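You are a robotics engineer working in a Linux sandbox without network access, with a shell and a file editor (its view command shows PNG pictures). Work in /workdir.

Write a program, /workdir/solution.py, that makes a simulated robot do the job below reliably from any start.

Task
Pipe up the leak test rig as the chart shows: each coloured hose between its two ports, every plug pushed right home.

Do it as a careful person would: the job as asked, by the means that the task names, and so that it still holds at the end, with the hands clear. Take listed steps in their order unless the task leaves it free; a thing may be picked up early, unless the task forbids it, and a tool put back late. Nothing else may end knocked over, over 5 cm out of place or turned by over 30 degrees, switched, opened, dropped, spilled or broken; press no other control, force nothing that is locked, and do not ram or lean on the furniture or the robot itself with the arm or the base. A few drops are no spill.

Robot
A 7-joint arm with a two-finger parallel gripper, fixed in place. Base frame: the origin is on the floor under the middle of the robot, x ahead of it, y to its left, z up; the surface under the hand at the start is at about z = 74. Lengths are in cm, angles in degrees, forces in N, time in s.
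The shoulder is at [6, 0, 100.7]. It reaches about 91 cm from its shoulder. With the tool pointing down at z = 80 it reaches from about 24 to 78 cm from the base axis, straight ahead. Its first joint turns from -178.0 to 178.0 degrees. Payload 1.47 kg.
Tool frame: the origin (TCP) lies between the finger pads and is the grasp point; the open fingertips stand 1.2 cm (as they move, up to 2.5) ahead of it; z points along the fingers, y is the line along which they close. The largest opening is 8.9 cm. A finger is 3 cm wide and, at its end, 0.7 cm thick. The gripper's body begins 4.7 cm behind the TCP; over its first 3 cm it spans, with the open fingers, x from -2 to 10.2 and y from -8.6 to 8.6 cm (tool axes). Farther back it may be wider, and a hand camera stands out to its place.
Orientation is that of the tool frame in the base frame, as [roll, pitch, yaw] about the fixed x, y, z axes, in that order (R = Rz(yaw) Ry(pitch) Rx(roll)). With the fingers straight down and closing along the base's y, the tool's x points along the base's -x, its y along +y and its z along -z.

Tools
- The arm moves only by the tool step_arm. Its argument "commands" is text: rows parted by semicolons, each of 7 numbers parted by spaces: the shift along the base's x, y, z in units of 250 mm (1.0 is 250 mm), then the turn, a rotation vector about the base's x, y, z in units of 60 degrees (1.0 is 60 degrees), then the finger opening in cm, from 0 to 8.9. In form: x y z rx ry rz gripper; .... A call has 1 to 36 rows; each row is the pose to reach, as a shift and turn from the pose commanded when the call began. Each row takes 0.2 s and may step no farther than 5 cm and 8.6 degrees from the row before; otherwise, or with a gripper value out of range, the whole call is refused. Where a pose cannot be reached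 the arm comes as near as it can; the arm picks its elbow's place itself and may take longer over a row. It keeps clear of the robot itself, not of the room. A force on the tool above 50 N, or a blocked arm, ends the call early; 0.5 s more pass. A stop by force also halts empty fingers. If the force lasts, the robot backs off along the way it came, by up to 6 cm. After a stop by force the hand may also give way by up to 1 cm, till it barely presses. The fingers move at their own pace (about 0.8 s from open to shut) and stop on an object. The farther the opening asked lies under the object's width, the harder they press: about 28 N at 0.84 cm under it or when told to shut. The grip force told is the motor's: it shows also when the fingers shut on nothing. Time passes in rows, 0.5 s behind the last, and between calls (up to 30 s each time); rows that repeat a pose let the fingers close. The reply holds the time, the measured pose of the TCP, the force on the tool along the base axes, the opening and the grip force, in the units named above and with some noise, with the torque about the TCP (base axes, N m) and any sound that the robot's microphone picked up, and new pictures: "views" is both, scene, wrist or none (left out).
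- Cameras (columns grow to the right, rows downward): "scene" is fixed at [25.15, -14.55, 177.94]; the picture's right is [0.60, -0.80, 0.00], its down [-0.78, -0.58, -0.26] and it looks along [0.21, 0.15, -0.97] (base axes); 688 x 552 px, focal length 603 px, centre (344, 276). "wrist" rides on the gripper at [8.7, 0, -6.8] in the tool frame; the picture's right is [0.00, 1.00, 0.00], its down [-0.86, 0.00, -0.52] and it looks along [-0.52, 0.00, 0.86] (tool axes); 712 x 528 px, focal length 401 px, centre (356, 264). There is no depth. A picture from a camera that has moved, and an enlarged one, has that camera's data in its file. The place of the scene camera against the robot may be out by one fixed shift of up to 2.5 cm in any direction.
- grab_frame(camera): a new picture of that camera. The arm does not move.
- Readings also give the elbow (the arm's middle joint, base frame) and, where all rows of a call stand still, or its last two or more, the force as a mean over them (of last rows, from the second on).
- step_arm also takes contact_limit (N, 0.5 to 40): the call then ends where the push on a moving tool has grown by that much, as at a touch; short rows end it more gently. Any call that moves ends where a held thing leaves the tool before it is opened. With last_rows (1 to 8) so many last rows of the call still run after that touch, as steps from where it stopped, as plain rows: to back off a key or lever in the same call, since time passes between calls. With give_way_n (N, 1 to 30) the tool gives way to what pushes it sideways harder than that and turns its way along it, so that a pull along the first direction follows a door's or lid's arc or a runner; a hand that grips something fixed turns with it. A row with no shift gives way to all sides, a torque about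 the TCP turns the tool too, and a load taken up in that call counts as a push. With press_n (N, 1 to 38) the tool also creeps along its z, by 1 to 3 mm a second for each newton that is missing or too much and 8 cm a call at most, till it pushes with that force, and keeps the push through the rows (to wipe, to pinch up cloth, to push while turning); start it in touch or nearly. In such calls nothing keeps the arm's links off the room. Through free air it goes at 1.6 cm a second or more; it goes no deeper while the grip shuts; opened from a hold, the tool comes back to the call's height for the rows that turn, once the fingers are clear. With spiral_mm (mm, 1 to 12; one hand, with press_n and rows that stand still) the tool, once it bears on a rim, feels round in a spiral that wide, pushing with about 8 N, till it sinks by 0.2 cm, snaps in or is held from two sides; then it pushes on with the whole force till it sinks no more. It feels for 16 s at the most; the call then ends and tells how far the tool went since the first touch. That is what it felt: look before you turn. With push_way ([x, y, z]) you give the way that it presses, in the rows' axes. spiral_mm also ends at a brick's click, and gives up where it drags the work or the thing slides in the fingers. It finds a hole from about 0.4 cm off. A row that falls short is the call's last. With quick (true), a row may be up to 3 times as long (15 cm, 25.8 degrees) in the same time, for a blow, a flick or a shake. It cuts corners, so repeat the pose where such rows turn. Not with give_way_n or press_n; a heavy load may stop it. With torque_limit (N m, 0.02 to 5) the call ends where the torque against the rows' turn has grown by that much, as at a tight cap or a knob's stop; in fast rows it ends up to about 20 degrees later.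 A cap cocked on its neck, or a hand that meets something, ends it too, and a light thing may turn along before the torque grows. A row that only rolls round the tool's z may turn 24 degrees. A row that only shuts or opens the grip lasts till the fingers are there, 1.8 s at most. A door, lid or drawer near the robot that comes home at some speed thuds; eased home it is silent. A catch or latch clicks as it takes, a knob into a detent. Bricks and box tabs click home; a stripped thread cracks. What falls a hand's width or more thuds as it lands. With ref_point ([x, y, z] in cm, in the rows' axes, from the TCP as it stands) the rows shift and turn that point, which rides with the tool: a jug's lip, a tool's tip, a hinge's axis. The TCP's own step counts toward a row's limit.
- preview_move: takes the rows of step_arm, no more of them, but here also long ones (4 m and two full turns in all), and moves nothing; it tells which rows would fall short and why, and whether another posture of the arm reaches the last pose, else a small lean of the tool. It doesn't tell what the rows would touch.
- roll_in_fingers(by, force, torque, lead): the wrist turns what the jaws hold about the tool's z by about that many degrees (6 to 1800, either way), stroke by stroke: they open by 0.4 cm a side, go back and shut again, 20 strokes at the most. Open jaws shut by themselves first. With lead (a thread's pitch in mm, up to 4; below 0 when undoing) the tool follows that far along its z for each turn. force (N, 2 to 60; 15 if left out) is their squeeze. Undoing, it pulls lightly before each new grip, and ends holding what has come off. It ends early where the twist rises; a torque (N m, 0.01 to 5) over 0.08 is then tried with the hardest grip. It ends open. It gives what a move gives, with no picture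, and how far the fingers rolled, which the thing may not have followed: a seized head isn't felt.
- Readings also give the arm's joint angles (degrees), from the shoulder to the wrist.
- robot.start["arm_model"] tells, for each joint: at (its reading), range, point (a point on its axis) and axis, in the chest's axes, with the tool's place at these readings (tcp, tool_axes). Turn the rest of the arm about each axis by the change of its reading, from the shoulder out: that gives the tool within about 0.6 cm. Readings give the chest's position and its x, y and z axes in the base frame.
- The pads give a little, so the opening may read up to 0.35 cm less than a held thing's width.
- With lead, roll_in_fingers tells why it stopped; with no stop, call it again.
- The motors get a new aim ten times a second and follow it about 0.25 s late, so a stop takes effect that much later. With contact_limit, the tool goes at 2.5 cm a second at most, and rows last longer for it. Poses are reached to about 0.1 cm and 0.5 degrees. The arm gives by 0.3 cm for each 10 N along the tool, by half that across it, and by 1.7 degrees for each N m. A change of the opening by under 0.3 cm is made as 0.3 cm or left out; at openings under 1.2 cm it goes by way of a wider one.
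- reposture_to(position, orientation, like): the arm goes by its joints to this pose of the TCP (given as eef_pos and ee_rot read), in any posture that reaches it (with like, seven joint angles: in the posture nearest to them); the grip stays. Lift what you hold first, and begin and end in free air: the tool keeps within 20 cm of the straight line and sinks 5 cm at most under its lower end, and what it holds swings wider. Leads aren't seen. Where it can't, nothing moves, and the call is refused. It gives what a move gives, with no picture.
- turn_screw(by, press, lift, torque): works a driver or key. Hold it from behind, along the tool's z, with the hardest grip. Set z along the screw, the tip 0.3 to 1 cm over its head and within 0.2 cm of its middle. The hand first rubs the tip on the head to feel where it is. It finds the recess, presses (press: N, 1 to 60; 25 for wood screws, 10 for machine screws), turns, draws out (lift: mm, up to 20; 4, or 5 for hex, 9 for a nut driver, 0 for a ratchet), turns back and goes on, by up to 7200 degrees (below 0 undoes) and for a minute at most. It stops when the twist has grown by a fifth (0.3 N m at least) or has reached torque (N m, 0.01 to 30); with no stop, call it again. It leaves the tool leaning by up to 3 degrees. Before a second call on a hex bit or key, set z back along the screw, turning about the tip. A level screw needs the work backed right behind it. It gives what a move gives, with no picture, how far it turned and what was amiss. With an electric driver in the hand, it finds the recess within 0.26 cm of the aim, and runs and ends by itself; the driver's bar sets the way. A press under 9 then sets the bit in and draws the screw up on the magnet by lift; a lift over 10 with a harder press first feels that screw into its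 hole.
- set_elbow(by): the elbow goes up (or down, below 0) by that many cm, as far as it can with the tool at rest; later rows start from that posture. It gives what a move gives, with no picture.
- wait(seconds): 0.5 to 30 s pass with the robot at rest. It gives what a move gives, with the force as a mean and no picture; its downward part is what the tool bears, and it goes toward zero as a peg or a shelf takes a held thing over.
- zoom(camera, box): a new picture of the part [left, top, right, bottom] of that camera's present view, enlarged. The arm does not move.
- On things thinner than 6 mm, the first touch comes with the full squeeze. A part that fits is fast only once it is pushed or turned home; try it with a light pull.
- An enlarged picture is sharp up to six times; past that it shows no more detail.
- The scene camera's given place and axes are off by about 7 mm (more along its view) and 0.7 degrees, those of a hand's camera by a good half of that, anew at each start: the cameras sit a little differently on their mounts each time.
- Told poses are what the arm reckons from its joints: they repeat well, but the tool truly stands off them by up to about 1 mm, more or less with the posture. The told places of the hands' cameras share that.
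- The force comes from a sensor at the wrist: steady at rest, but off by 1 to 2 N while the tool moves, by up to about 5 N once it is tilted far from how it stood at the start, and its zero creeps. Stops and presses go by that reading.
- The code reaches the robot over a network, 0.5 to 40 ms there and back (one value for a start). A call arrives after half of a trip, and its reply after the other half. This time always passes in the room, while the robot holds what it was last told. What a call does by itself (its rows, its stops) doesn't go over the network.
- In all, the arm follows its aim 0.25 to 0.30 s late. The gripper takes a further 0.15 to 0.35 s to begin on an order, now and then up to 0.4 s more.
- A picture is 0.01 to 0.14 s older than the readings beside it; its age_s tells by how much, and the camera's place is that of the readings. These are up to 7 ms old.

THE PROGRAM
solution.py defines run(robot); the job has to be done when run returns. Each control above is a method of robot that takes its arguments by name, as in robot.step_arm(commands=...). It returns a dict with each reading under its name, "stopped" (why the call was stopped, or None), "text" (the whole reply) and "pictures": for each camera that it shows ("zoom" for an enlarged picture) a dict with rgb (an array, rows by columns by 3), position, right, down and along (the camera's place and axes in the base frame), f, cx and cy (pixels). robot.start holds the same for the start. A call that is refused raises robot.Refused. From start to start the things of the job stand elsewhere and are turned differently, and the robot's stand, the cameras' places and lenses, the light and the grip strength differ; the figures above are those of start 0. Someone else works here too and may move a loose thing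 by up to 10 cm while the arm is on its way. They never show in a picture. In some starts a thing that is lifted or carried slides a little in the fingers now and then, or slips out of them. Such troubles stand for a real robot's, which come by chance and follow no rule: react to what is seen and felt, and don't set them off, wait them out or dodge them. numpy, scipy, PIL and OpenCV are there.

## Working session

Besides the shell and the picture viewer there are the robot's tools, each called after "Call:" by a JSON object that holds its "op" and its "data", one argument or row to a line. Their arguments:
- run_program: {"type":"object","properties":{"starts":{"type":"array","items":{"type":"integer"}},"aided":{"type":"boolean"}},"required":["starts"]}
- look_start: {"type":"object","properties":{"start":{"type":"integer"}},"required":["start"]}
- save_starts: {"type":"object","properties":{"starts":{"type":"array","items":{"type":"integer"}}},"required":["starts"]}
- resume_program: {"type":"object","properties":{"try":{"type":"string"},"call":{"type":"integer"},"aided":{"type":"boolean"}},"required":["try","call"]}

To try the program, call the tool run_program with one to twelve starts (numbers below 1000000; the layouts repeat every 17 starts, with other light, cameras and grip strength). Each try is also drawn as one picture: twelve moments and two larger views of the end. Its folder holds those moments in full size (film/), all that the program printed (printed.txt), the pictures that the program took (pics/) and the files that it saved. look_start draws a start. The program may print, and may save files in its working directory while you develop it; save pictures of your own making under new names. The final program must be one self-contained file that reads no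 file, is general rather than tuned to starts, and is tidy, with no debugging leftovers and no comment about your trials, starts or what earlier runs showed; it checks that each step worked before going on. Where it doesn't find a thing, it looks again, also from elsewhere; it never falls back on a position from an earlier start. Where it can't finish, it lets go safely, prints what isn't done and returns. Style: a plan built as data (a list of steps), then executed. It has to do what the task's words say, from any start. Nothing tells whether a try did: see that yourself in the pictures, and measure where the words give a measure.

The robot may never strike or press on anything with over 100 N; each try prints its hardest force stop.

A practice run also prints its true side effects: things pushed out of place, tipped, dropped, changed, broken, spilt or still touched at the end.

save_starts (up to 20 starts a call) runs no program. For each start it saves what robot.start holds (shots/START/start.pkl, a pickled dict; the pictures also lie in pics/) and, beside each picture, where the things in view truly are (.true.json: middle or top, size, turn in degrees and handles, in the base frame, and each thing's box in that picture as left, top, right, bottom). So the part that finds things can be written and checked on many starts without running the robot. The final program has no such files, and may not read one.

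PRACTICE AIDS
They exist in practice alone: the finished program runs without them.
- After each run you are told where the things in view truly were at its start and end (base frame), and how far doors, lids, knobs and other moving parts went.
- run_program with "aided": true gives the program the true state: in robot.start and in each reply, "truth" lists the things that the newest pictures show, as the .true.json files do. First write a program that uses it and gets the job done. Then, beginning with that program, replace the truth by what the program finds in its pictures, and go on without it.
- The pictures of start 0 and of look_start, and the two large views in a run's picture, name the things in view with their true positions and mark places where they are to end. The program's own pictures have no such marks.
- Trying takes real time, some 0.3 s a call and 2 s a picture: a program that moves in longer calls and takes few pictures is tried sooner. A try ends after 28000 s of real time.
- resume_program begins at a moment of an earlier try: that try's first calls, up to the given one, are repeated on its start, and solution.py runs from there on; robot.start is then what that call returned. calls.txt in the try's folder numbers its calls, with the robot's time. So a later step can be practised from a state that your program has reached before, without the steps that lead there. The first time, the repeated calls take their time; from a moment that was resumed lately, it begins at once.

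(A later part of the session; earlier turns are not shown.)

View /workdir/my/sheet.png

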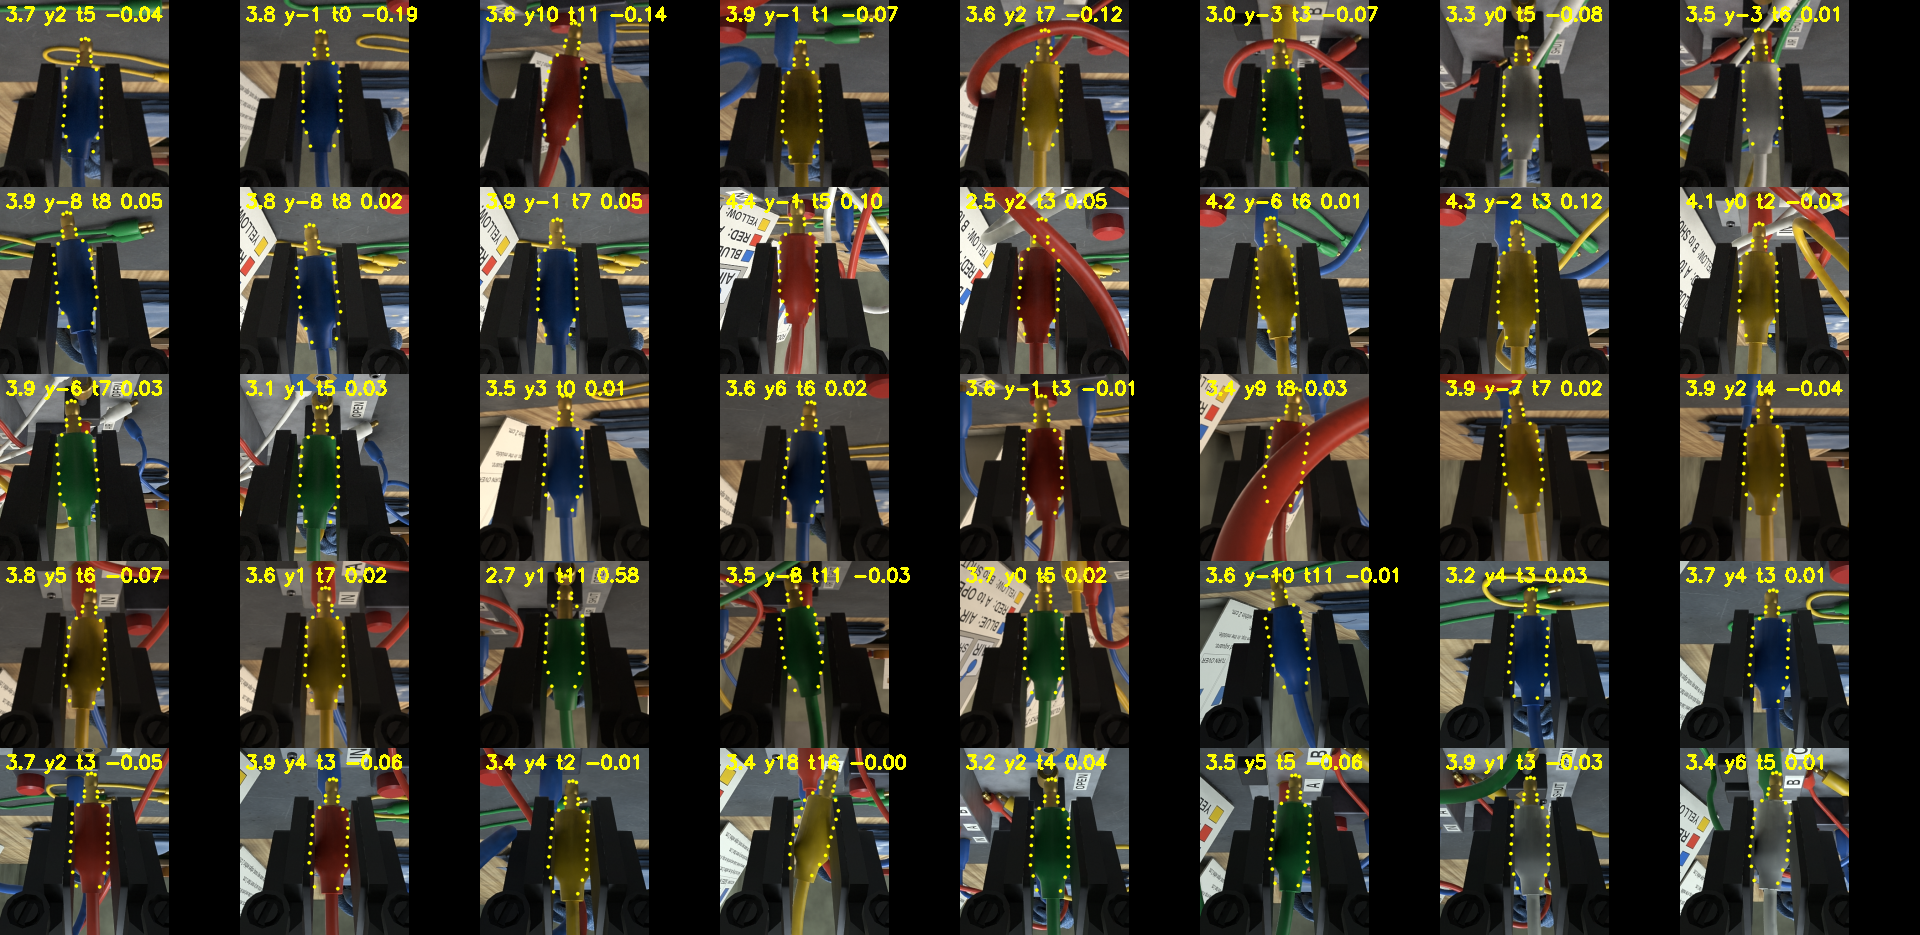

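```bash
cd /workdir; ls; wc -l src/*.py; cat src/a_base.py
```

```text
__pycache__
ba0.py
col.py
dev.py
exp.py
g.py
load.py
my
pics
prof.py
runs
sheet.py
shots
solution.py
spy.py
src
start0
t1.py
t2.py
t3.py
t4.py
t5.py
t6.py
t7.py
t8.py
t9.py
tr.sh
  321 src/a_base.py
   87 src/b_rig.py
  174 src/c_plug.py
  171 src/d_room.py
  415 src/e_job.py
 1168 total
"""Pipes up the leak test rig: five hoses, ten push-in plugs."""
import itertools

import cv2
import numpy as np
from scipy import ndimage
from scipy.optimize import least_squares
from scipy.spatial import cKDTree
from scipy.spatial.transform import Rotation, Slerp

UP = np.array([0.0, 0.0, 1.0])

# The rig in its own frame: u to the right, v to the back, w above the table; port B is at u = v = 0.
PORTS = {
    "IN": (-10.0, 0.0, 4.7), "A": (-5.0, 0.0, 4.7), "B": (0.0, 0.0, 4.7),
    "C": (5.0, 0.0, 4.7), "D": (10.0, 0.0, 4.7),
    "AIR": (-14.8, -8.8, 4.3), "SHUT": (-8.8, -9.8, 4.3), "OPEN": (-1.8, -9.8, 4.3),
    "FILL": (10.5, -9.8, 4.3), "SENSE": (15.0, -9.8, 4.3),
}
NOMINAL_TABLE = 74.0

COLOURS = ("blue", "red", "yellow", "green", "white")
# Hue, its spread and the least saturation.
HUES = {"blue": (218, 14, 0.42), "green": (136, 24, 0.44), "red": (6, 11, 0.46),
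        "yellow": (47.5, 6, 0.58), "brass": (40, 12, 0.38)}

# A plug along its axis, from its middle towards its tip.
TIP, FACE, PINCH, SHOULDER = 2.4, 0.9, -0.9, -1.5
BODY_RADIUS, STEM_RADIUS = 0.75, 0.28

# The hand in the tool frame.
LENS = np.array([8.7, 0.0, -6.8])
LENS_AXIS = np.array([-0.5155, 0.0, 0.8569])


class Trouble(Exception):
    """A step did not work out."""


def unit(v):
    v = np.asarray(v, float)
    return v / np.linalg.norm(v)


def heading(degrees):
    return np.array([np.cos(np.radians(degrees)), np.sin(np.radians(degrees)), 0.0])


def azimuth(v):
    return np.degrees(np.arctan2(v[1], v[0]))


def wrap(degrees):
    return (degrees + 180.0) % 360.0 - 180.0


def ramp(x, zero, one):
    return np.clip((x - zero) / (one - zero), 0, 1)


def sample(layer, pixels, outside=0.0):
    return ndimage.map_coordinates(layer, [pixels[..., 1], pixels[..., 0]], order=1, cval=outside)


def turn_between(a, b):
    return np.degrees(Rotation.from_matrix(b @ a.T).magnitude())


def hand_frame(side, tilt=0.0):
    """Tool axes with the camera towards azimuth `side`; `tilt` swings the fingers that way."""
    h, a = heading(side), np.radians(tilt)
    z = h * np.sin(a) - UP * np.cos(a)
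    x = h * np.cos(a) + UP * np.sin(a)
    return np.column_stack([x, np.cross(z, x), z])


def viewpoint(target, side, tilt, distance):
    """The tool pose whose camera looks at `target`."""
    R = hand_frame(side, tilt)
    return target - R @ (LENS + LENS_AXIS * distance), R


class Kinematics:
    def __init__(self, start):
        model = start["arm_model"]
        self.zero = np.array(model["at"], float)
        self.limits = np.array(model["range"], float)
        self.chest = np.array(start["chest position"], float)
        self.points = np.array(model["point"], float) + self.chest
        self.axes = np.array([unit(a) for a in model["axis"]])
        self.skews = [np.cross(np.eye(3), a) for a in self.axes]
        self.tcp = np.array(model["tcp"], float) + self.chest
        self.tool = Rotation.from_matrix(np.array(model["tool_axes"], float).T).as_matrix()
        self.shoulder = self.points[0]

    def forward(self, q):
        """Tool position and axes, and each joint's point and axis."""
        R, t, points, axes = np.eye(3), np.zeros(3), [], []
        for angle, p, a, K in zip(np.radians(q - self.zero), self.points, self.axes, self.skews):
            points.append(R @ p + t)
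            axes.append(R @ a)
            E = np.eye(3) + np.sin(angle) * K + (1 - np.cos(angle)) * K @ K
            t, R = t + R @ (p - E @ p), R @ E
        return R @ self.tcp + t, R @ self.tool, np.array(points), np.array(axes)

    def solve(self, p, R, seed):
        """Joint angles near `seed` with the elbow high, or None."""
        q = np.array(seed, float)
        low, high = self.limits[:, 0] + 3, self.limits[:, 1] - 3
        low[3], high[3] = 25.0, 153.0
        for i in range(45):
            x, Rq, points, axes = self.forward(q)
            error = np.r_[p - x, 20 * cv2.Rodrigues(R @ Rq.T)[0].ravel()]
            J = np.vstack([np.cross(axes, x - points).T, 20 * axes.T])
            free = ~(((q <= low) & (J.T @ error < 0)) | ((q >= high) & (J.T @ error > 0)))
            J = J * free
            inverse = J.T @ np.linalg.inv(J @ J.T + 0.5 * np.eye(6))
            pull = np.zeros(7)
            pull[2] = -0.4 * np.radians(q[2]) * (i < 20)
            step = np.degrees(inverse @ (error - J @ pull) + pull)
            largest = np.abs(step).max()
            q = np.clip(q + step * min(1.0, 25.0 / (largest + 1e-9)), low, high)
            if largest < 0.05:
                break
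        return q if np.linalg.norm(error) < 0.15 and abs(q[2]) < 50 else None

    def posture(self, p, R, near=None):
        """An upright posture for this tool pose, or None if it is out of reach."""
        wrist = p - 24.7 * R[:, 2] - self.shoulder
        if not 32 < np.linalg.norm(wrist) < 71 or np.linalg.norm(wrist[:2]) < 19:
            return None
        bearing = azimuth(wrist)
        roll = -wrap(azimuth(R[:, 1]) + 90 - bearing)
        rolls = [roll] if abs(roll) < 140 else [roll, -roll]
        found = [self.solve(p, R, [bearing, 10, 0, 105, 0, 70, np.clip(r, -165, 165)]) for r in rolls]
        found = [q for q in found if q is not None and q[1] > -55 and abs(q[2]) < 30 and abs(q[4]) < 110 and -25 < q[5] < 165]
        ideal = np.zeros(7) if near is None else np.asarray(near)
        return min(found, key=lambda q: abs(q[2]) + 0.1 * abs(q[6] - ideal[6]), default=None)


def colour_cast(rgb):
    """The channel gains that the picture's grey things show."""
    sample = rgb[::4, ::4].reshape(-1, 3).astype(np.float32)
    top = sample.max(axis=1)
    greys = sample[(top - sample.min(axis=1) < 0.24 * top) & (top > 45) & (top < 235)]
    if len(greys) < 500:
        return np.ones(3, np.float32)
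    return np.median(greys / greys.mean(axis=1, keepdims=True), axis=0)


class Picture:
    """A picture with its camera; `mount` corrects the camera's told place."""

    def __init__(self, data, mount=np.zeros(6), cast=None):
        self.cast = colour_cast(data["rgb"]) if cast is None else cast
        self.image = cv2.GaussianBlur(data["rgb"].astype(np.float32) / self.cast, (0, 0), 0.6)
        self.size = np.array(self.image.shape[1::-1])
        self.layers = {}
        self.f = float(data["f"])
        self.centre = np.array([data["cx"], data["cy"]], float) - 0.5
        self.told = np.array(data["position"], float), np.column_stack([data["right"], data["down"], data["along"]])
        self.set_mount(mount)

    def set_mount(self, mount):
        position, axes = self.told
        self.position = position + axes @ mount[:3]
        self.axes = axes @ cv2.Rodrigues(np.array(mount[3:6], float))[0]

    def project(self, points):
        local = (points - self.position) @ self.axes
        return self.centre + self.f * local[..., :2] / np.maximum(local[..., 2:], 1e-3)

    def rays(self, pixels):
        flat = (np.asarray(pixels, float) - self.centre) / self.f
        return flat @ self.axes[:, :2].T + self.axes[:, 2]

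    def on_level(self, pixels, z):
        rays = self.rays(pixels)
        return self.position + rays * (z - self.position[2]) / np.minimum(rays[..., 2:], -1e-3)

    def shows(self, points, margin=0):
        uv = self.project(points)
        return np.all((uv >= margin) & (uv <= self.size - 1 - margin), axis=-1)

    def share(self, colour):
        """How far each pixel has this colour, 0 to 1."""
        if colour not in self.layers:
            hue, saturation, value = cv2.split(cv2.cvtColor(self.image, cv2.COLOR_RGB2HSV))
            if colour == "white":
                dull = value[(saturation < 0.2) & (value > 40)]
                table = np.percentile(dull, 25) if dull.size else 80.0
                layer = ramp(saturation, 0.24, 0.16) * ramp(value, 1.4 * table, 1.8 * table)
            else:
                middle, width, least = HUES[colour]
                layer = ramp(np.abs(wrap(hue - middle)), 1.4 * width, width)
                layer *= ramp(saturation, least - 0.1, least) * ramp(value, 22, 40)
            self.layers[colour] = layer
        return self.layers[colour]

    def hoses(self):
        """How far each pixel has the colour of any hose."""
        if "hoses" not in self.layers:
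            self.layers["hoses"] = np.max([self.share(colour) for colour in COLOURS], axis=0)
        return self.layers["hoses"]

    def strands(self, colour, scale):
        """The thin things of this colour, a little widened; `scale` is in pixels for each cm."""
        def disc(width):
            return cv2.getStructuringElement(cv2.MORPH_ELLIPSE, (int(width * scale) | 1,) * 2)
        mask = (self.share(colour) > 0.5).astype(np.uint8)
        broad = cv2.dilate(cv2.morphologyEx(mask, cv2.MORPH_OPEN, disc(2.0)), disc(1.0))
        thin = cv2.morphologyEx(mask & (1 - broad), cv2.MORPH_OPEN, disc(0.25))
        return cv2.dilate(thin, disc(0.4)).astype(np.float32)

    def contrast(self, colour):
        """A layer that drops where a thing of this colour ends."""
        if ("contrast", colour) not in self.layers:
            r, g, b = cv2.split(self.image)
            warm = np.minimum(r, 1.3 * g) - b
            layer = {"blue": b - r, "green": g - np.maximum(r, b), "red": r - g, "yellow": warm, "brass": warm,
                     "white": np.minimum(np.minimum(r, g), b) - 0.5 * np.abs(r - b)}[colour]
            self.layers["contrast", colour] = np.sqrt(np.maximum(layer, 0) + 25)
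        return self.layers["contrast", colour]


class Arm:
    """Moves and pictures, with the last reading kept."""

    def __init__(self, robot):
        self.robot = robot
        self.kin = Kinematics(robot.start)
        self.mount = np.zeros(6)
        self.cast = None
        self.jaws = 8.9
        self.heard = ""
        self.take(robot.start)

    def take(self, reply):
        self.reading = reply
        self.p = np.array(reply["eef_pos"], float)
        self.R = Rotation.from_euler("xyz", reply["ee_rot"], degrees=True).as_matrix()
        self.q = np.array(reply["joint angles"], float)
        self.force = np.array(reply["wrist_force"], float)
        self.opening = float(reply["opening"])
        self.heard += str(reply.get("heard") or "")
        return reply

    def send(self, poses, **options):
        """One call with a row for each (position, axes)."""
        rows = []
        for p, R in poses:
            turn = Rotation.from_matrix(R @ self.R.T).as_rotvec(degrees=True)
            rows.append(" ".join(f"{v:.5f}" for v in (*(p - self.p) / 25, *turn / 60, self.jaws)))
        return self.take(self.robot.step_arm(commands="; ".join(rows), **options))

    def move(self, *targets, step=4.5, turn=8.0, settle=0, **options):
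        """Straight lines through the target poses; returns whether the last was reached."""
        poses, (p0, R0) = [], (self.p, self.R)
        for p, R in targets:
            spin = Rotation.from_matrix(R @ R0.T).as_rotvec()
            n = int(np.ceil(max(np.linalg.norm(p - p0) / step, np.degrees(np.linalg.norm(spin)) / turn, 1e-3)))
            poses += [(p0 + (p - p0) * k / n, Rotation.from_rotvec(spin * k / n).as_matrix() @ R0)
                      for k in range(1, n + 1)]
            p0, R0 = p, R
        poses += poses[-1:] * settle
        for first in range(0, len(poses), 36):
            chunk = poses[first:first + 36]
            self.send(chunk, **options)
            if self.reading["stopped"] or np.linalg.norm(self.p - chunk[-1][0]) > 0.45:
                return False
        return turn_between(self.R, R0) < 3

    def swing(self, q, pose=None, splits=2):
        """By the joints to this posture, whose tool pose may be given exactly."""
        p, R = pose or self.kin.forward(q)[:2]
        angles = Rotation.from_matrix(R).as_euler("xyz", degrees=True)
        try:
            self.take(self.robot.reposture_to(position=p.tolist(), orientation=angles.tolist(), like=q.tolist()))
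        except self.robot.Refused:
            if not splits:
                raise Trouble("the arm cannot get there")
            self.swing((self.q + q) / 2, None, splits - 1)
            self.swing(q, pose, splits - 1)

    def glide(self, point, *targets, step=3.5, ease=0):
        """Takes a point of the tool along straight lines, turning the way round that the joints allow.

        The pace rises and falls over `ease` rows, so that a hanging hose does not swing."""
        q0, p0, R0 = self.q, self.p, self.R
        places, turns = [p0 + R0 @ point], [R0]
        for p, R in targets:
            q = self.kin.posture(p, R, q0)
            if q is None:
                raise Trouble("out of reach")
            slack = [Rotation.from_matrix(S @ self.kin.forward(k)[1].T).as_rotvec() for S, k in ((R0, q0), (R, q))]
            for t in np.linspace(0, 1, 21)[1:]:
                places.append((1 - t) * (p0 + R0 @ point) + t * (p + R @ point))
                correction = Rotation.from_rotvec((1 - t) * slack[0] + t * slack[1]).as_matrix()
                turns.append(correction @ self.kin.forward(q0 + t * (q - q0))[1])
            q0, p0, R0 = q, p, R
        rows = np.maximum(np.linalg.norm(np.diff(places, axis=0), axis=1) / step,
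                          np.array(list(map(turn_between, turns, turns[1:]))) / 7.0)
        knots = np.r_[0, np.cumsum(rows + 1e-6)]
        pace = np.convolve(np.ones(int(np.ceil(knots[-1]))), np.ones(ease + 1))
        times = np.minimum(np.cumsum(pace) / pace.sum(), 1) * knots[-1]
        axes = Slerp(knots, Rotation.from_matrix(turns))(times).as_matrix()
        path = np.column_stack([np.interp(times, knots, column) for column in np.transpose(places)])
        if not self.move(*zip(path - axes @ point, axes), step=4.9, turn=8.4) and not self.reading["stopped"]:
            self.swing(q0, (p0, R0))

    def set_jaws(self, opening):
        self.jaws = opening
        self.send([(self.p, self.R)])

    def picture(self):
        picture = Picture(self.robot.grab_frame(camera="wrist")["pictures"]["wrist"], self.mount)
        self.cast = picture.cast
        return picture

    def close_up(self, box):
        return Picture(self.robot.zoom(camera="wrist", box=box)["pictures"]["zoom"], self.mount, self.cast)
```

```bash
cd /workdir; cat src/b_rig.py src/c_plug.py
```

```text
def brass_rings(picture):
    """Pixel centres of brass patches with a bore in the middle."""
    r, g, b = cv2.split(picture.image)
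    brass = (r - b > np.clip(0.24 * r, 18, 40)) & (g - b > 0.11 * r) & (r > 0.93 * g) & (r - g < 0.4 * r)
    outlines, nesting = cv2.findContours(brass.astype(np.uint8), cv2.RETR_CCOMP, cv2.CHAIN_APPROX_NONE)
    centres = []
    for outline, (_, _, child, parent) in zip(outlines, [] if nesting is None else nesting[0]):
        area = cv2.contourArea(outline)
        if parent >= 0 or child < 0 or area < 30 or area < 0.88 * cv2.contourArea(cv2.convexHull(outline)):
            continue
        m = cv2.moments(outline)
        centre = np.array([m["m10"], m["m01"]]) / m["m00"]
        level = picture.on_level(outline[:, 0].astype(float), NOMINAL_TABLE + 4.5)
        if 1.1 < cv2.contourArea(level[:, :2].astype(np.float32)) < 3.6 and picture.shows(level, 2).all():
            centres.append(centre)
    return np.array(centres).reshape(-1, 2)


class Rig:
    """The rig's frame: origin on the table under port B, `right` the azimuth of its u axis."""

    def __init__(self, origin, right):
        self.origin, self.right = np.array(origin, float), float(right)
        self.table = self.origin[2]
        self.axes = np.column_stack([heading(right), heading(right + 90), UP])

    def world(self, local):
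        return self.origin + np.asarray(local, float) @ self.axes.T

    def local(self, world):
        return (world - self.origin) @ self.axes

    def port(self, name):
        return self.world(PORTS[name])


def match_rig(picture):
    """The rig whose port pattern best explains the brass rings in the picture, or None."""
    seen = picture.on_level(brass_rings(picture), NOMINAL_TABLE + 4.5)[:, :2] @ [1, 1j]
    model = np.array([u + 1j * v for u, v, _ in PORTS.values()])
    best, best_score = None, 0.0
    for a, b in itertools.combinations(seen, 2):
        for i, j in itertools.permutations(range(len(model)), 2):
            span = model[j] - model[i]
            if abs(span) < 8 or abs(abs(b - a) / abs(span) - 1) > 0.06:
                continue
            spin = (b - a) / span
            gaps = np.abs((a + (model - model[i]) * spin)[:, None] - seen).min(axis=1)
            hits = gaps < 0.6
            score = hits.sum() - gaps[hits].mean()
            if hits.sum() >= 6 and hits[:5].any() and hits[5:].sum() >= 2 and score > best_score:
                origin = a - model[i] * spin
                best, best_score = Rig([origin.real, origin.imag, NOMINAL_TABLE], np.angle(spin, deg=True)), score
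    return best


def calibrate(rig, pictures):
    """Fits the rig's place and the camera's mounting to the ports in several pictures."""
    model = np.array(list(PORTS.values()))
    sightings = []
    for picture in pictures:
        picture.set_mount(np.zeros(6))
        rings = brass_rings(picture)
        gaps = np.linalg.norm(picture.on_level(rings, rig.table + 4.5)[:, None, :2] - rig.world(model)[:, :2], axis=2)
        near = gaps.min(axis=1) < 2.0
        if near.sum() >= 3:
            sightings.append((picture, model[gaps.argmin(axis=1)[near]], rings[near]))
    if len(sightings) < 3:
        raise Trouble("too few ports seen")

    def misfit(x):
        trial, errors = Rig(x[6:9], x[9]), []
        for picture, ports, rings in sightings:
            picture.set_mount(x[:6])
            points = trial.world(ports)
            depth = (points - picture.position) @ picture.axes[:, 2:]
            errors.append(((picture.project(points) - rings) * depth / picture.f).ravel() / 0.06)
        return np.concatenate(errors + [x[:3] / 0.4, x[3:6] / 0.008])

    fit = least_squares(misfit, np.r_[np.zeros(6), rig.origin, rig.right], loss="soft_l1", x_scale="jac")
    if np.median(np.abs(fit.fun)) > 2:
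        raise Trouble("the ports do not fit the rig's pattern")
    for picture in pictures:
        picture.set_mount(fit.x[:6])
    return Rig(fit.x[6:9], fit.x[9]), fit.x[:6]


class Plug:
    def __init__(self, colour, middle, axis, score=0.0):
        self.colour, self.middle, self.axis, self.score = colour, np.array(middle, float), unit(axis), score

    def at(self, along):
        return self.middle + along * self.axis


def probes(alongs, acrosses, body, brass):
    """Points beside a plug's axis, with the weight of its own colour and of brass there."""
    n = len(alongs) * len(acrosses)
    return [(s, t, body / n, brass / n) for s in alongs for t in acrosses]


LIKENESS = np.array(
    probes([-1.3, -0.8, -0.3, 0.2, 0.6], [-0.52, 0, 0.52], 0.56, 0) + probes([-2.0, -2.8, -3.4], [0], 0.16, 0)
    + probes([-1.1, -0.3, 0.5], [-1.05, 1.05], -0.3, 0) + probes([-2.5, -3.1], [-0.75, 0.75], -0.16, 0)
    + probes([1.5, 1.8, 2.1], [0], 0, 0.28) + probes([1.55, 2.0], [-0.62, 0.62], -0.2, -0.1)
    + probes([2.9, 3.3], [0], -0.06, -0.14))


def likeness(picture, colour, middles, axes):
    """How much the picture looks like a plug at each of these poses, up to 1."""
    across = np.cross(axes, middles - picture.position)
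    across /= np.linalg.norm(across, axis=-1, keepdims=True) + 1e-9
    points = middles[..., None, :] + LIKENESS[:, :1] * axes[..., None, :] + LIKENESS[:, 1:2] * across[..., None, :]
    pixels = picture.project(points)
    return (sample(picture.share(colour), pixels) @ LIKENESS[:, 2]
            + sample(picture.share("brass"), pixels) @ LIKENESS[:, 3])


def thick_spots(picture, colour, z):
    """Pixels amid patches of this colour that are about as wide as a plug."""
    mask = cv2.morphologyEx((picture.share(colour) > 0.5).astype(np.uint8), cv2.MORPH_CLOSE, np.ones((3, 3)))
    radius = cv2.GaussianBlur(cv2.distanceTransform(mask, cv2.DIST_L2, 5), (0, 0), 1.2)
    rows, columns = np.nonzero((radius > 2) & (radius >= cv2.dilate(radius, np.ones((5, 5))) - 0.3))
    pixels = np.column_stack([columns, rows]).astype(float)
    scale = picture.f / ((picture.on_level(pixels, z) - picture.position) @ picture.axes[:, 2])
    size = radius[rows, columns] / scale
    near_brass = cv2.distanceTransform((picture.share("brass") < 0.5).astype(np.uint8), cv2.DIST_L2, 3)
    good = (size > 0.4) & (size < 1.5) & (near_brass[rows, columns] / scale < 3.5)
    spots = []
    for i in sorted(np.flatnonzero(good), key=lambda i: abs(size[i] - 0.75)):
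        if len(spots) < 40 and all(np.linalg.norm(pixels[i] - other) > 0.6 * scale[i] for other in spots):
            spots.append(pixels[i])
    return spots


def outline(picture, middle, axis):
    """Points on a plug's outline as the camera sees it, their outward normals, and which are brass."""
    sight = unit(middle - picture.position)
    across = unit(np.cross(axis, sight))
    ahead = unit(axis - (axis @ sight) * sight)
    depth = np.cross(axis, across)
    rows = []
    for side in (-across, across):
        rows += [(s * axis + BODY_RADIUS * side, side, False) for s in np.linspace(SHOULDER + 0.2, FACE - 0.3, 6)]
        rows += [(-1.7 * axis + 0.62 * side, unit(side - 0.65 * ahead), False), (-2.2 * axis + 0.455 * side, side, False)]
        rim = [FACE * axis + 0.5 * side + k * 0.41 * depth for k in (-1, 1)]
        rows += [(max(rim, key=lambda p: unit(middle + p - picture.position) @ ahead), ahead, False)] * 2
        rows += [(s * axis + STEM_RADIUS * side, side, True) for s in (1.35, 1.6)]
    for normal in (ahead, unit(ahead + 0.7 * across), unit(ahead - 0.7 * across)):
        rows.append(((TIP - STEM_RADIUS) * axis + STEM_RADIUS * normal, normal, True))
    points, normals, brass = map(np.array, zip(*rows))
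    return middle + points, normals, brass


def find_edges(picture, plug, reach):
    """Near each outline point, the pixel where the plug's colour ends; and its normal and weight."""
    points, normals, brass = outline(picture, plug.middle, plug.axis)
    offsets = np.linspace(-reach, reach, 25)
    pixels = picture.project(points[:, None] + offsets[:, None] * normals[:, None])
    profile = np.where(brass[:, None], sample(picture.contrast("brass"), pixels, 5.0),
                       sample(picture.contrast(plug.colour), pixels, 5.0))
    drop = -ndimage.gaussian_filter1d(profile, 1.2, axis=1, order=1, mode="nearest")
    drop = np.maximum(drop * np.exp(-0.5 * (offsets / reach) ** 2), 0)
    peak = np.where(drop > 0.6 * drop.max(axis=1, keepdims=True), drop, 0) + 1e-9
    shift = peak @ offsets / peak.sum(axis=1)
    edges = picture.project(points + shift[:, None] * normals)
    way = pixels[:, -1] - pixels[:, 0]
    way /= np.linalg.norm(way, axis=1, keepdims=True) + 1e-9
    fall = profile[:, :8].max(axis=1) - profile[:, -8:].min(axis=1)
    return edges, way, ramp(fall, 0.4, 2.0) * picture.shows(points, 4)


def fit_plug(guess, pictures, stiffness, frame=np.eye(3), reaches=(0.4, 0.25, 0.16)):
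    """Fits a plug's outline to the pictures; `stiffness` holds its middle and axis to the guess along `frame`."""
    def moved(x):
        return Plug(guess.colour, guess.middle + frame @ x[:3], guess.axis + frame @ x[3:])

    def misfit(x, found):
        trial, errors = moved(x), [x * stiffness, [10 * guess.axis @ frame @ x[3:]]]
        for picture, (edges, way, weight) in zip(pictures, found):
            points = outline(picture, trial.middle, trial.axis)[0]
            scale = picture.f / np.linalg.norm(trial.middle - picture.position)
            gap = np.sum((picture.project(points) - edges) * way, axis=1) / (0.5 + 0.012 * scale)
            errors.append(weight * np.sign(gap) * np.sqrt(2 * np.log1p(gap ** 2 / 2)))
        return np.concatenate(errors)

    x = np.zeros(6)
    for reach in reaches:
        found = [find_edges(picture, moved(x), reach) for picture in pictures]
        x = least_squares(misfit, x, args=(found,), max_nfev=8, x_scale=0.1).x
    plug = moved(x)
    plug.score = float(np.mean([likeness(p, plug.colour, plug.middle, plug.axis) for p in pictures]))
    return plug


def fit_held(picture, held, p, R):
    """How a plug sits between the pads of a hand at (p, R): it may have slid along them and yawed."""
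    ahead, pinch = unit(held.axis * [1, 0, 1]), held.at(PINCH) * [1, 0, 1]
    guess = Plug(held.colour, p + R @ pinch, R @ ahead)
    best, best_support = None, -1.0
    for yaw in np.radians(np.arange(-18, 18.1, 1.0)):
        axis = guess.axis * np.cos(yaw) + R[:, 1] * np.sin(yaw)
        points, normals, brass = outline(picture, guess.middle - PINCH * axis, axis)
        slides = np.arange(-0.9, 1.2, 0.06)
        points = points + slides[:, None, None] * axis
        inner, outer = picture.project(points - 0.06 * normals), picture.project(points + 0.06 * normals)
        step = np.linalg.norm([sample(layer, inner) - sample(layer, outer) for layer in np.sqrt(cv2.split(picture.image))], axis=0)
        drop = np.where(brass, *(sample(picture.contrast(c), inner) - sample(picture.contrast(c), outer)
                                 for c in ("brass", held.colour)))
        weights = np.where(brass, 2.0, 1.0) * (1 + np.abs(normals @ axis))
        support = (np.minimum(step, 2.5) + np.clip(drop, -1, 2)) @ weights / weights.sum() - 0.25 * slides ** 2 - 1.5 * yaw ** 2
        if support.max() > best_support:
            best_support, slide = support.max(), slides[support.argmax()]
            best = Plug(held.colour, pinch + (slide - PINCH) * axis @ R, axis @ R, best_support)
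    return best


AXES = np.array([np.cos(np.radians(dip)) * heading(side) - np.sin(np.radians(dip)) * UP
                 for dip, gap in ((0, 12), (22, 15), (-22, 20), (45, 20), (68, 36), (88, 360))
                 for side in range(0, 360, gap)])


def find_plugs(pictures, colour, room, least=0.62):
    """Loose plugs of this colour, likeliest first; one picture finds only those that lie flat on the table."""
    table, stereo = room.rig.table, len(pictures) > 1
    heights = np.array([0.75, 1.3, 2.0, 2.8, 3.6, 4.4, 5.2, 6.1, 7.0, 8.0, 9.2, 0.0, -1.0, -2.2, -3.5, -5.0])
    heights, axes = (heights, AXES) if stereo else (heights[:1], AXES[AXES[:, 2] == 0])
    guesses = []
    for picture in pictures:
        for pixel in thick_spots(picture, colour, table + 1.5):
            spots = np.array([picture.on_level(pixel, table + h) for h in heights])
            votes = sum(sample(other.share(colour), other.project(spots)) > 0.5 for other in pictures)
            spots = spots[(votes >= 1 + stereo) & room.may_hold_plug(spots)]
            if not len(spots):
                continue
            middles = spots[:, None, None] + np.array([-0.1, 0.35, 0.8])[:, None, None] * axes
            scores = np.mean([likeness(other, colour, middles, np.broadcast_to(axes, middles.shape))
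                              for other in pictures], axis=0)
            scores -= 0.04 * np.abs(axes[:, 2]) + 0.01 * np.abs(spots[:, None, None, 2] - table - 0.75)
            best = np.unravel_index(scores.argmax(), scores.shape)
            guesses.append(Plug(colour, middles[best], axes[best[2]], scores[best]))
    stiffness = np.array([1, 1, 1, 2, 2, 2] if stereo else [1, 1, 50, 2, 2, 100], float)
    fits = []
    for guess in sorted(guesses, key=lambda g: -g.score):
        if guess.score > least - 0.15 and len(fits) < 6 and all(np.linalg.norm(guess.at(-0.3) - p.at(-0.3)) > 1.3 for p in fits):
            fits.append(fit_plug(guess, pictures, stiffness))

    def merit(plug):
        gap = min(end[2] - room.floor_under(end) for end in (plug.at(TIP), plug.at(SHOULDER)))
        return plug.score - 0.06 * np.clip(gap - 1.2, 0, 4)

    def overlap(a, b):
        return any(np.linalg.norm(np.cross(b.at(-0.3) - p.position, unit(a.at(-0.3) - p.position))) < 1.0 for p in pictures)

    plugs = []
    for plug in sorted(fits, key=merit, reverse=True):
        if plug.score > least and room.may_hold_plug(plug.middle) and not any(overlap(plug, other) for other in plugs):
            plugs.append(plug)
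    return [plug for plug in plugs[:2] if plug.score > plugs[0].score - 0.2]
```

```bash
cd /workdir; cat src/d_room.py
```

```text
# The rig's parts (u from, u to, v from, v to, top), the red button among them.
RIG_BLOCKS = np.array([
    (-18.3, 18.3, -15.3, 4.3, 0.5), (-12.4, 12.4, -2.8, 4.0, 4.7), (-16.8, -13.0, -10.6, -3.6, 4.3),
    (-16.7, -13.3, -7.1, -3.7, 6.2), (-10.3, -0.3, -11.3, -8.3, 4.3), (-0.3, 8.5, -10.8, -8.8, 3.8),
    (8.5, 17.0, -11.7, -7.8, 4.3)])
ARCHES = (-22.0, 22.0, -15.0, 5.0, 21.0)
TABLE_FRONT = -31.3
PEDESTAL_RADIUS = 22.0

# Balls (x, y, z, radius) that cover the hand and the wrist.
HAND = np.array([(x * sx, y * sy, z, r) for x, y, z, r in [
    (0.8, 3.2, -2.5, 1.0), (0.5, 5.3, -4.8, 1.2), (0.5, 5.3, -7.0, 1.2), (1.3, 3.8, -5.5, 1.1), (1.3, 0, -5.5, 1.1),
    (1.9, 3.4, -10.0, 1.3), (2.3, 2.3, -14.5, 1.5)] for sx in (-1, 1) for sy in (-1, 1)]
    + [(-4.9, y, z, 0.6) for y in (-1.2, 1.2) for z in (-8.5, -11.3)]
    + [(9.3, 0, -8.0, 2.0), (6.0, 0, -9.5, 1.5), (0, 0, -17.6, 4.3), (0, 0, -21.0, 5.0), (0, 0, -25.5, 6.5)])
PAD_CORNER, PAD_ROUNDING = np.array([1.2, 0.0, 2.1]), 0.35
STEM_SHIFT = 2.9


def finger_balls(opening):
    return np.array([(x * sx, (opening / 2 + r) * sy, z, r) for x, z, r in [
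        (PAD_CORNER[0], PAD_CORNER[2], PAD_ROUNDING), (1.1, 1.4, 0.42), (1.0, 0.6, 0.55), (1.0, -1.0, 0.6)]
        for sx in (-1, 0, 1) for sy in (-1, 1)])


class Room:
    """What the hand must keep clear of: table, rig, the chart behind it and the plugs already in."""

    def __init__(self, rig):
        self.rig = rig
        self.filled = set()

    def gaps(self, points, arches=False, chart=True):
        u, v, w = np.moveaxis(self.rig.local(points), -1, 0)
        posts = [(a - 0.75, a + 0.75, b - 0.75, b + 0.75, c + 4.5) for a, b, c in map(PORTS.get, self.filled)]
        blocks = np.array([*RIG_BLOCKS, *posts, *([ARCHES] if arches and posts else [])]).T
        out = np.array([np.maximum(blocks[0] - u[..., None], u[..., None] - blocks[1]),
                        np.maximum(blocks[2] - v[..., None], v[..., None] - blocks[3]), w[..., None] - blocks[4]])
        to_blocks = np.linalg.norm(np.maximum(out, 0), axis=0) + np.minimum(out.max(axis=0), 0)
        to_chart = np.max([np.abs(u) - 36, (3.5 + 0.42 * w - v) * 0.92, w - 27.5], axis=0)
        to_table = np.maximum(w, np.minimum(TABLE_FRONT - v, np.linalg.norm(points[..., :2], axis=-1) - PEDESTAL_RADIUS))
        return np.min([to_table, to_blocks.min(axis=-1), to_chart if chart else to_table], axis=0)

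    def clearance(self, p, R, balls=HAND, arches=False):
        return (self.gaps(p + balls[:, :3] @ R.T, arches) - balls[:, 3]).min()

    def is_free(self, p, R, margin=2.0):
        return self.clearance(p, R, np.vstack([HAND, finger_balls(4.0)]), arches=True) > margin

    def may_hold_plug(self, points):
        """Whether a loose plug could be at these points."""
        local = self.rig.local(points)
        u, v, w = np.moveaxis(local, -1, 0)
        possible = (np.abs(u) < 62) & (-40 < v) & (v < 18) & ((self.gaps(points, chart=False) > 0.2) | (v < TABLE_FRONT))
        for port in self.filled:
            possible &= np.linalg.norm((local - PORTS[port] - 1.5 * UP) * [1, 1, 0.5], axis=-1) > 1.3
        return possible

    def floor_under(self, point, reach=1.0):
        """The height of the highest surface at or beside this point."""
        u, v, _ = self.rig.local(point)
        tops = [top for u0, u1, v0, v1, top in RIG_BLOCKS if u0 - reach < u < u1 + reach and v0 - reach < v < v1 + reach]
        return self.rig.table + max(tops, default=0.0)


class Grasp:
    """A hold on a plug with the fingers at `angle` to its axis, rolled about it and turned off it by `skew`."""

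    def __init__(self, plug, angle, roll=0, skew=0, opening=3.0, shift=0.0):
        self.plug, self.angle, self.roll, self.skew, self.opening, self.shift = plug, angle, roll, skew, opening, shift
        level = np.cross(plug.axis, UP)
        top = unit(np.cross(level, plug.axis)) if np.linalg.norm(level) > 0.02 else heading(0)
        self.top = top = top * np.cos(np.radians(roll)) + np.cross(plug.axis, top) * np.sin(np.radians(roll))
        axis = plug.axis * np.cos(np.radians(skew)) + np.cross(top, plug.axis) * np.sin(np.radians(skew))
        sine, cosine = np.sin(np.radians(angle)), np.cos(np.radians(angle))
        x, y, z = axis * sine + top * cosine, np.cross(axis, top), axis * cosine - top * sine
        self.R = np.column_stack([x, y, z])
        if angle < 50:
            along, corner = FACE - 0.65 - 2 * PAD_CORNER[0] * sine, PAD_CORNER * [-1, 1, 1]
        else:
            along, corner = -0.3, PAD_CORNER * [0, 1, 1] + [0, 0, PAD_CORNER[0] * abs(cosine) / sine]
        self.p = plug.at(-0.8) + (along + shift + 0.8) * axis - 0.25 * top - self.R @ corner
        self.way = unit(0.5 * top + UP - (UP @ y) * y)

    def renewed(self, plug):
        return Grasp(plug, self.angle, self.roll, self.skew, self.opening, self.shift)

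    def swept(self):
        """Points beside the plug that the fingers pass as they shut."""
        sides = np.linspace(min(1.1, self.opening / 2), self.opening / 2 + 0.8, 5)
        along, across = np.meshgrid(np.linspace(-1.2, 1.2, 7) + self.shift, np.r_[sides, -sides])
        return self.plug.at(-0.8) + np.outer(along, np.cross(self.top, self.R[:, 1])) + np.outer(across, self.R[:, 1])

    def overlap(self, others):
        """How deep the fingers would run into these plugs."""
        balls = finger_balls(self.opening)
        centres = self.p + balls[:, :3] @ self.R.T + np.array([0, 0.8, 2])[:, None, None] * self.way
        depths = [0.0]
        for other in others:
            along = np.clip((centres - other.middle) @ other.axis, SHOULDER + 0.3, FACE - 0.3)
            depths.append((BODY_RADIUS + balls[:, 3] - np.linalg.norm(centres - other.at(along[..., None]), axis=-1)).max())
        return max(depths)

    def is_clear(self, room, dig=0.15):
        return all(room.clearance(self.p + d * self.way, self.R) > 0.6
                   and room.clearance(self.p + d * self.way, self.R, finger_balls(self.opening)) > -dig for d in (0, 2, 6))

    def is_in_reach(self, kin):
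        q = kin.posture(self.p, self.R)
        return q is not None and abs(q[6]) < 170 and kin.posture(self.p + 6 * self.way + 4 * UP, self.R) is not None


def clutter(grasp, pictures):
    """How much of the fingers' way is taken by hoses and other plugs."""
    points = grasp.swept()
    seen = [sample(p.hoses(), p.project(points)) for p in pictures if p.shows(points).all()]
    return float(np.min(seen, axis=0).mean()) if seen else 0.0


def raised_hose(plug, pictures, room):
    """Points where both pictures show this plug's hose off the ground, as a search tree."""
    steps = np.arange(-20, 20, 0.7)
    grid = np.stack(np.meshgrid(steps, steps, np.arange(1.6, 24, 0.7)), axis=-1).reshape(-1, 3)
    grid += plug.at(-6) * [1, 1, 0] + room.rig.table * UP
    for picture in pictures:
        scale = picture.f / np.linalg.norm(plug.middle - picture.position)
        grid = grid[sample(picture.strands(plug.colour, scale), picture.project(grid)) > 0.5]
    grid = grid[np.linalg.norm(grid - plug.middle, axis=1) > 3.2]
    return cKDTree(np.vstack([grid[room.gaps(grid, chart=False) > 1.0], [plug.middle - 99 * UP]]))


def best_grasp(plugs, others, pictures, room, kin, angles, avoid=()):
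    """The least awkward grasp with one of these angles that is clear and within reach, or None."""
    options, shallow = [], angles[0] < 50
    bites = [(3.0, 0.0), (2.3, 0.0)] + ([] if shallow else [(3.0, 1.0), (2.3, 1.0), (1.6, STEM_SHIFT)])
    for plug in plugs:
        steep, hose = abs(plug.axis[2]), raised_hose(plug, pictures, room)
        near = [other for other in others if 0.5 < np.linalg.norm(other.middle - plug.middle) < 9]
        rolls = range(-180, 180, 15) if steep > 0.6 else (0, -10, 10, -20, 20, -32, 32, -45, 45)
        for roll, skew, (opening, shift) in itertools.product(rolls, (0, -12, 12, -22, 22), bites):
            if abs(skew) > 12 and opening < 3:
                continue
            base = (12 * clutter(Grasp(plug, angles[0], roll, skew, opening, shift), pictures) + (skew / 13) ** 2
                    + abs(roll) / 30 * (1 - steep) + (3.0 - opening) + shift + 4 * (1 - plug.score))
            for rank, angle in enumerate((90,) if shift == STEM_SHIFT else angles):
                grasp = Grasp(plug, angle, roll, skew, opening, shift)
                overlap = grasp.overlap(near)
                if overlap > (0.25 if shallow else 0.9):
                    continue
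                balls = grasp.p + HAND[:, :3] @ grasp.R.T + np.array([0, 2.5])[:, None, None] * grasp.way
                bend = np.clip(0.4 + HAND[:, 3] - hose.query(balls)[0], 0, 2)
                nearness = np.exp(-np.linalg.norm(balls - plug.middle, axis=-1) / 12)
                grasp.cost = base + 0.6 * rank + 14 * overlap + 3 * min((bend * nearness).sum(axis=1).max(), 1.5)
                grasp.cost += sum(3.0 for old in avoid if np.linalg.norm(old.p - grasp.p) < 2 and turn_between(old.R, grasp.R) < 20)
                options.append(grasp)
    options.sort(key=lambda g: g.cost)
    for dig in (0.15,) if shallow else (0.15, 0.6):
        for grasp in itertools.islice((g for g in options if g.is_clear(room, dig)), 150):
            if grasp.is_in_reach(kin):
                return grasp
    return None


def leading(plugs):
    """Of a hose that lies as a U, the plug with the other on its right: plugged in, its hose bends to the front."""
    if len(plugs) == 2 and plugs[0].axis @ plugs[1].axis > 0.2:
        side = np.cross(plugs[0].axis + plugs[1].axis, UP) @ (plugs[1].middle - plugs[0].middle)
        return [plugs[0] if side > 0 else plugs[1]]
    return plugs
```

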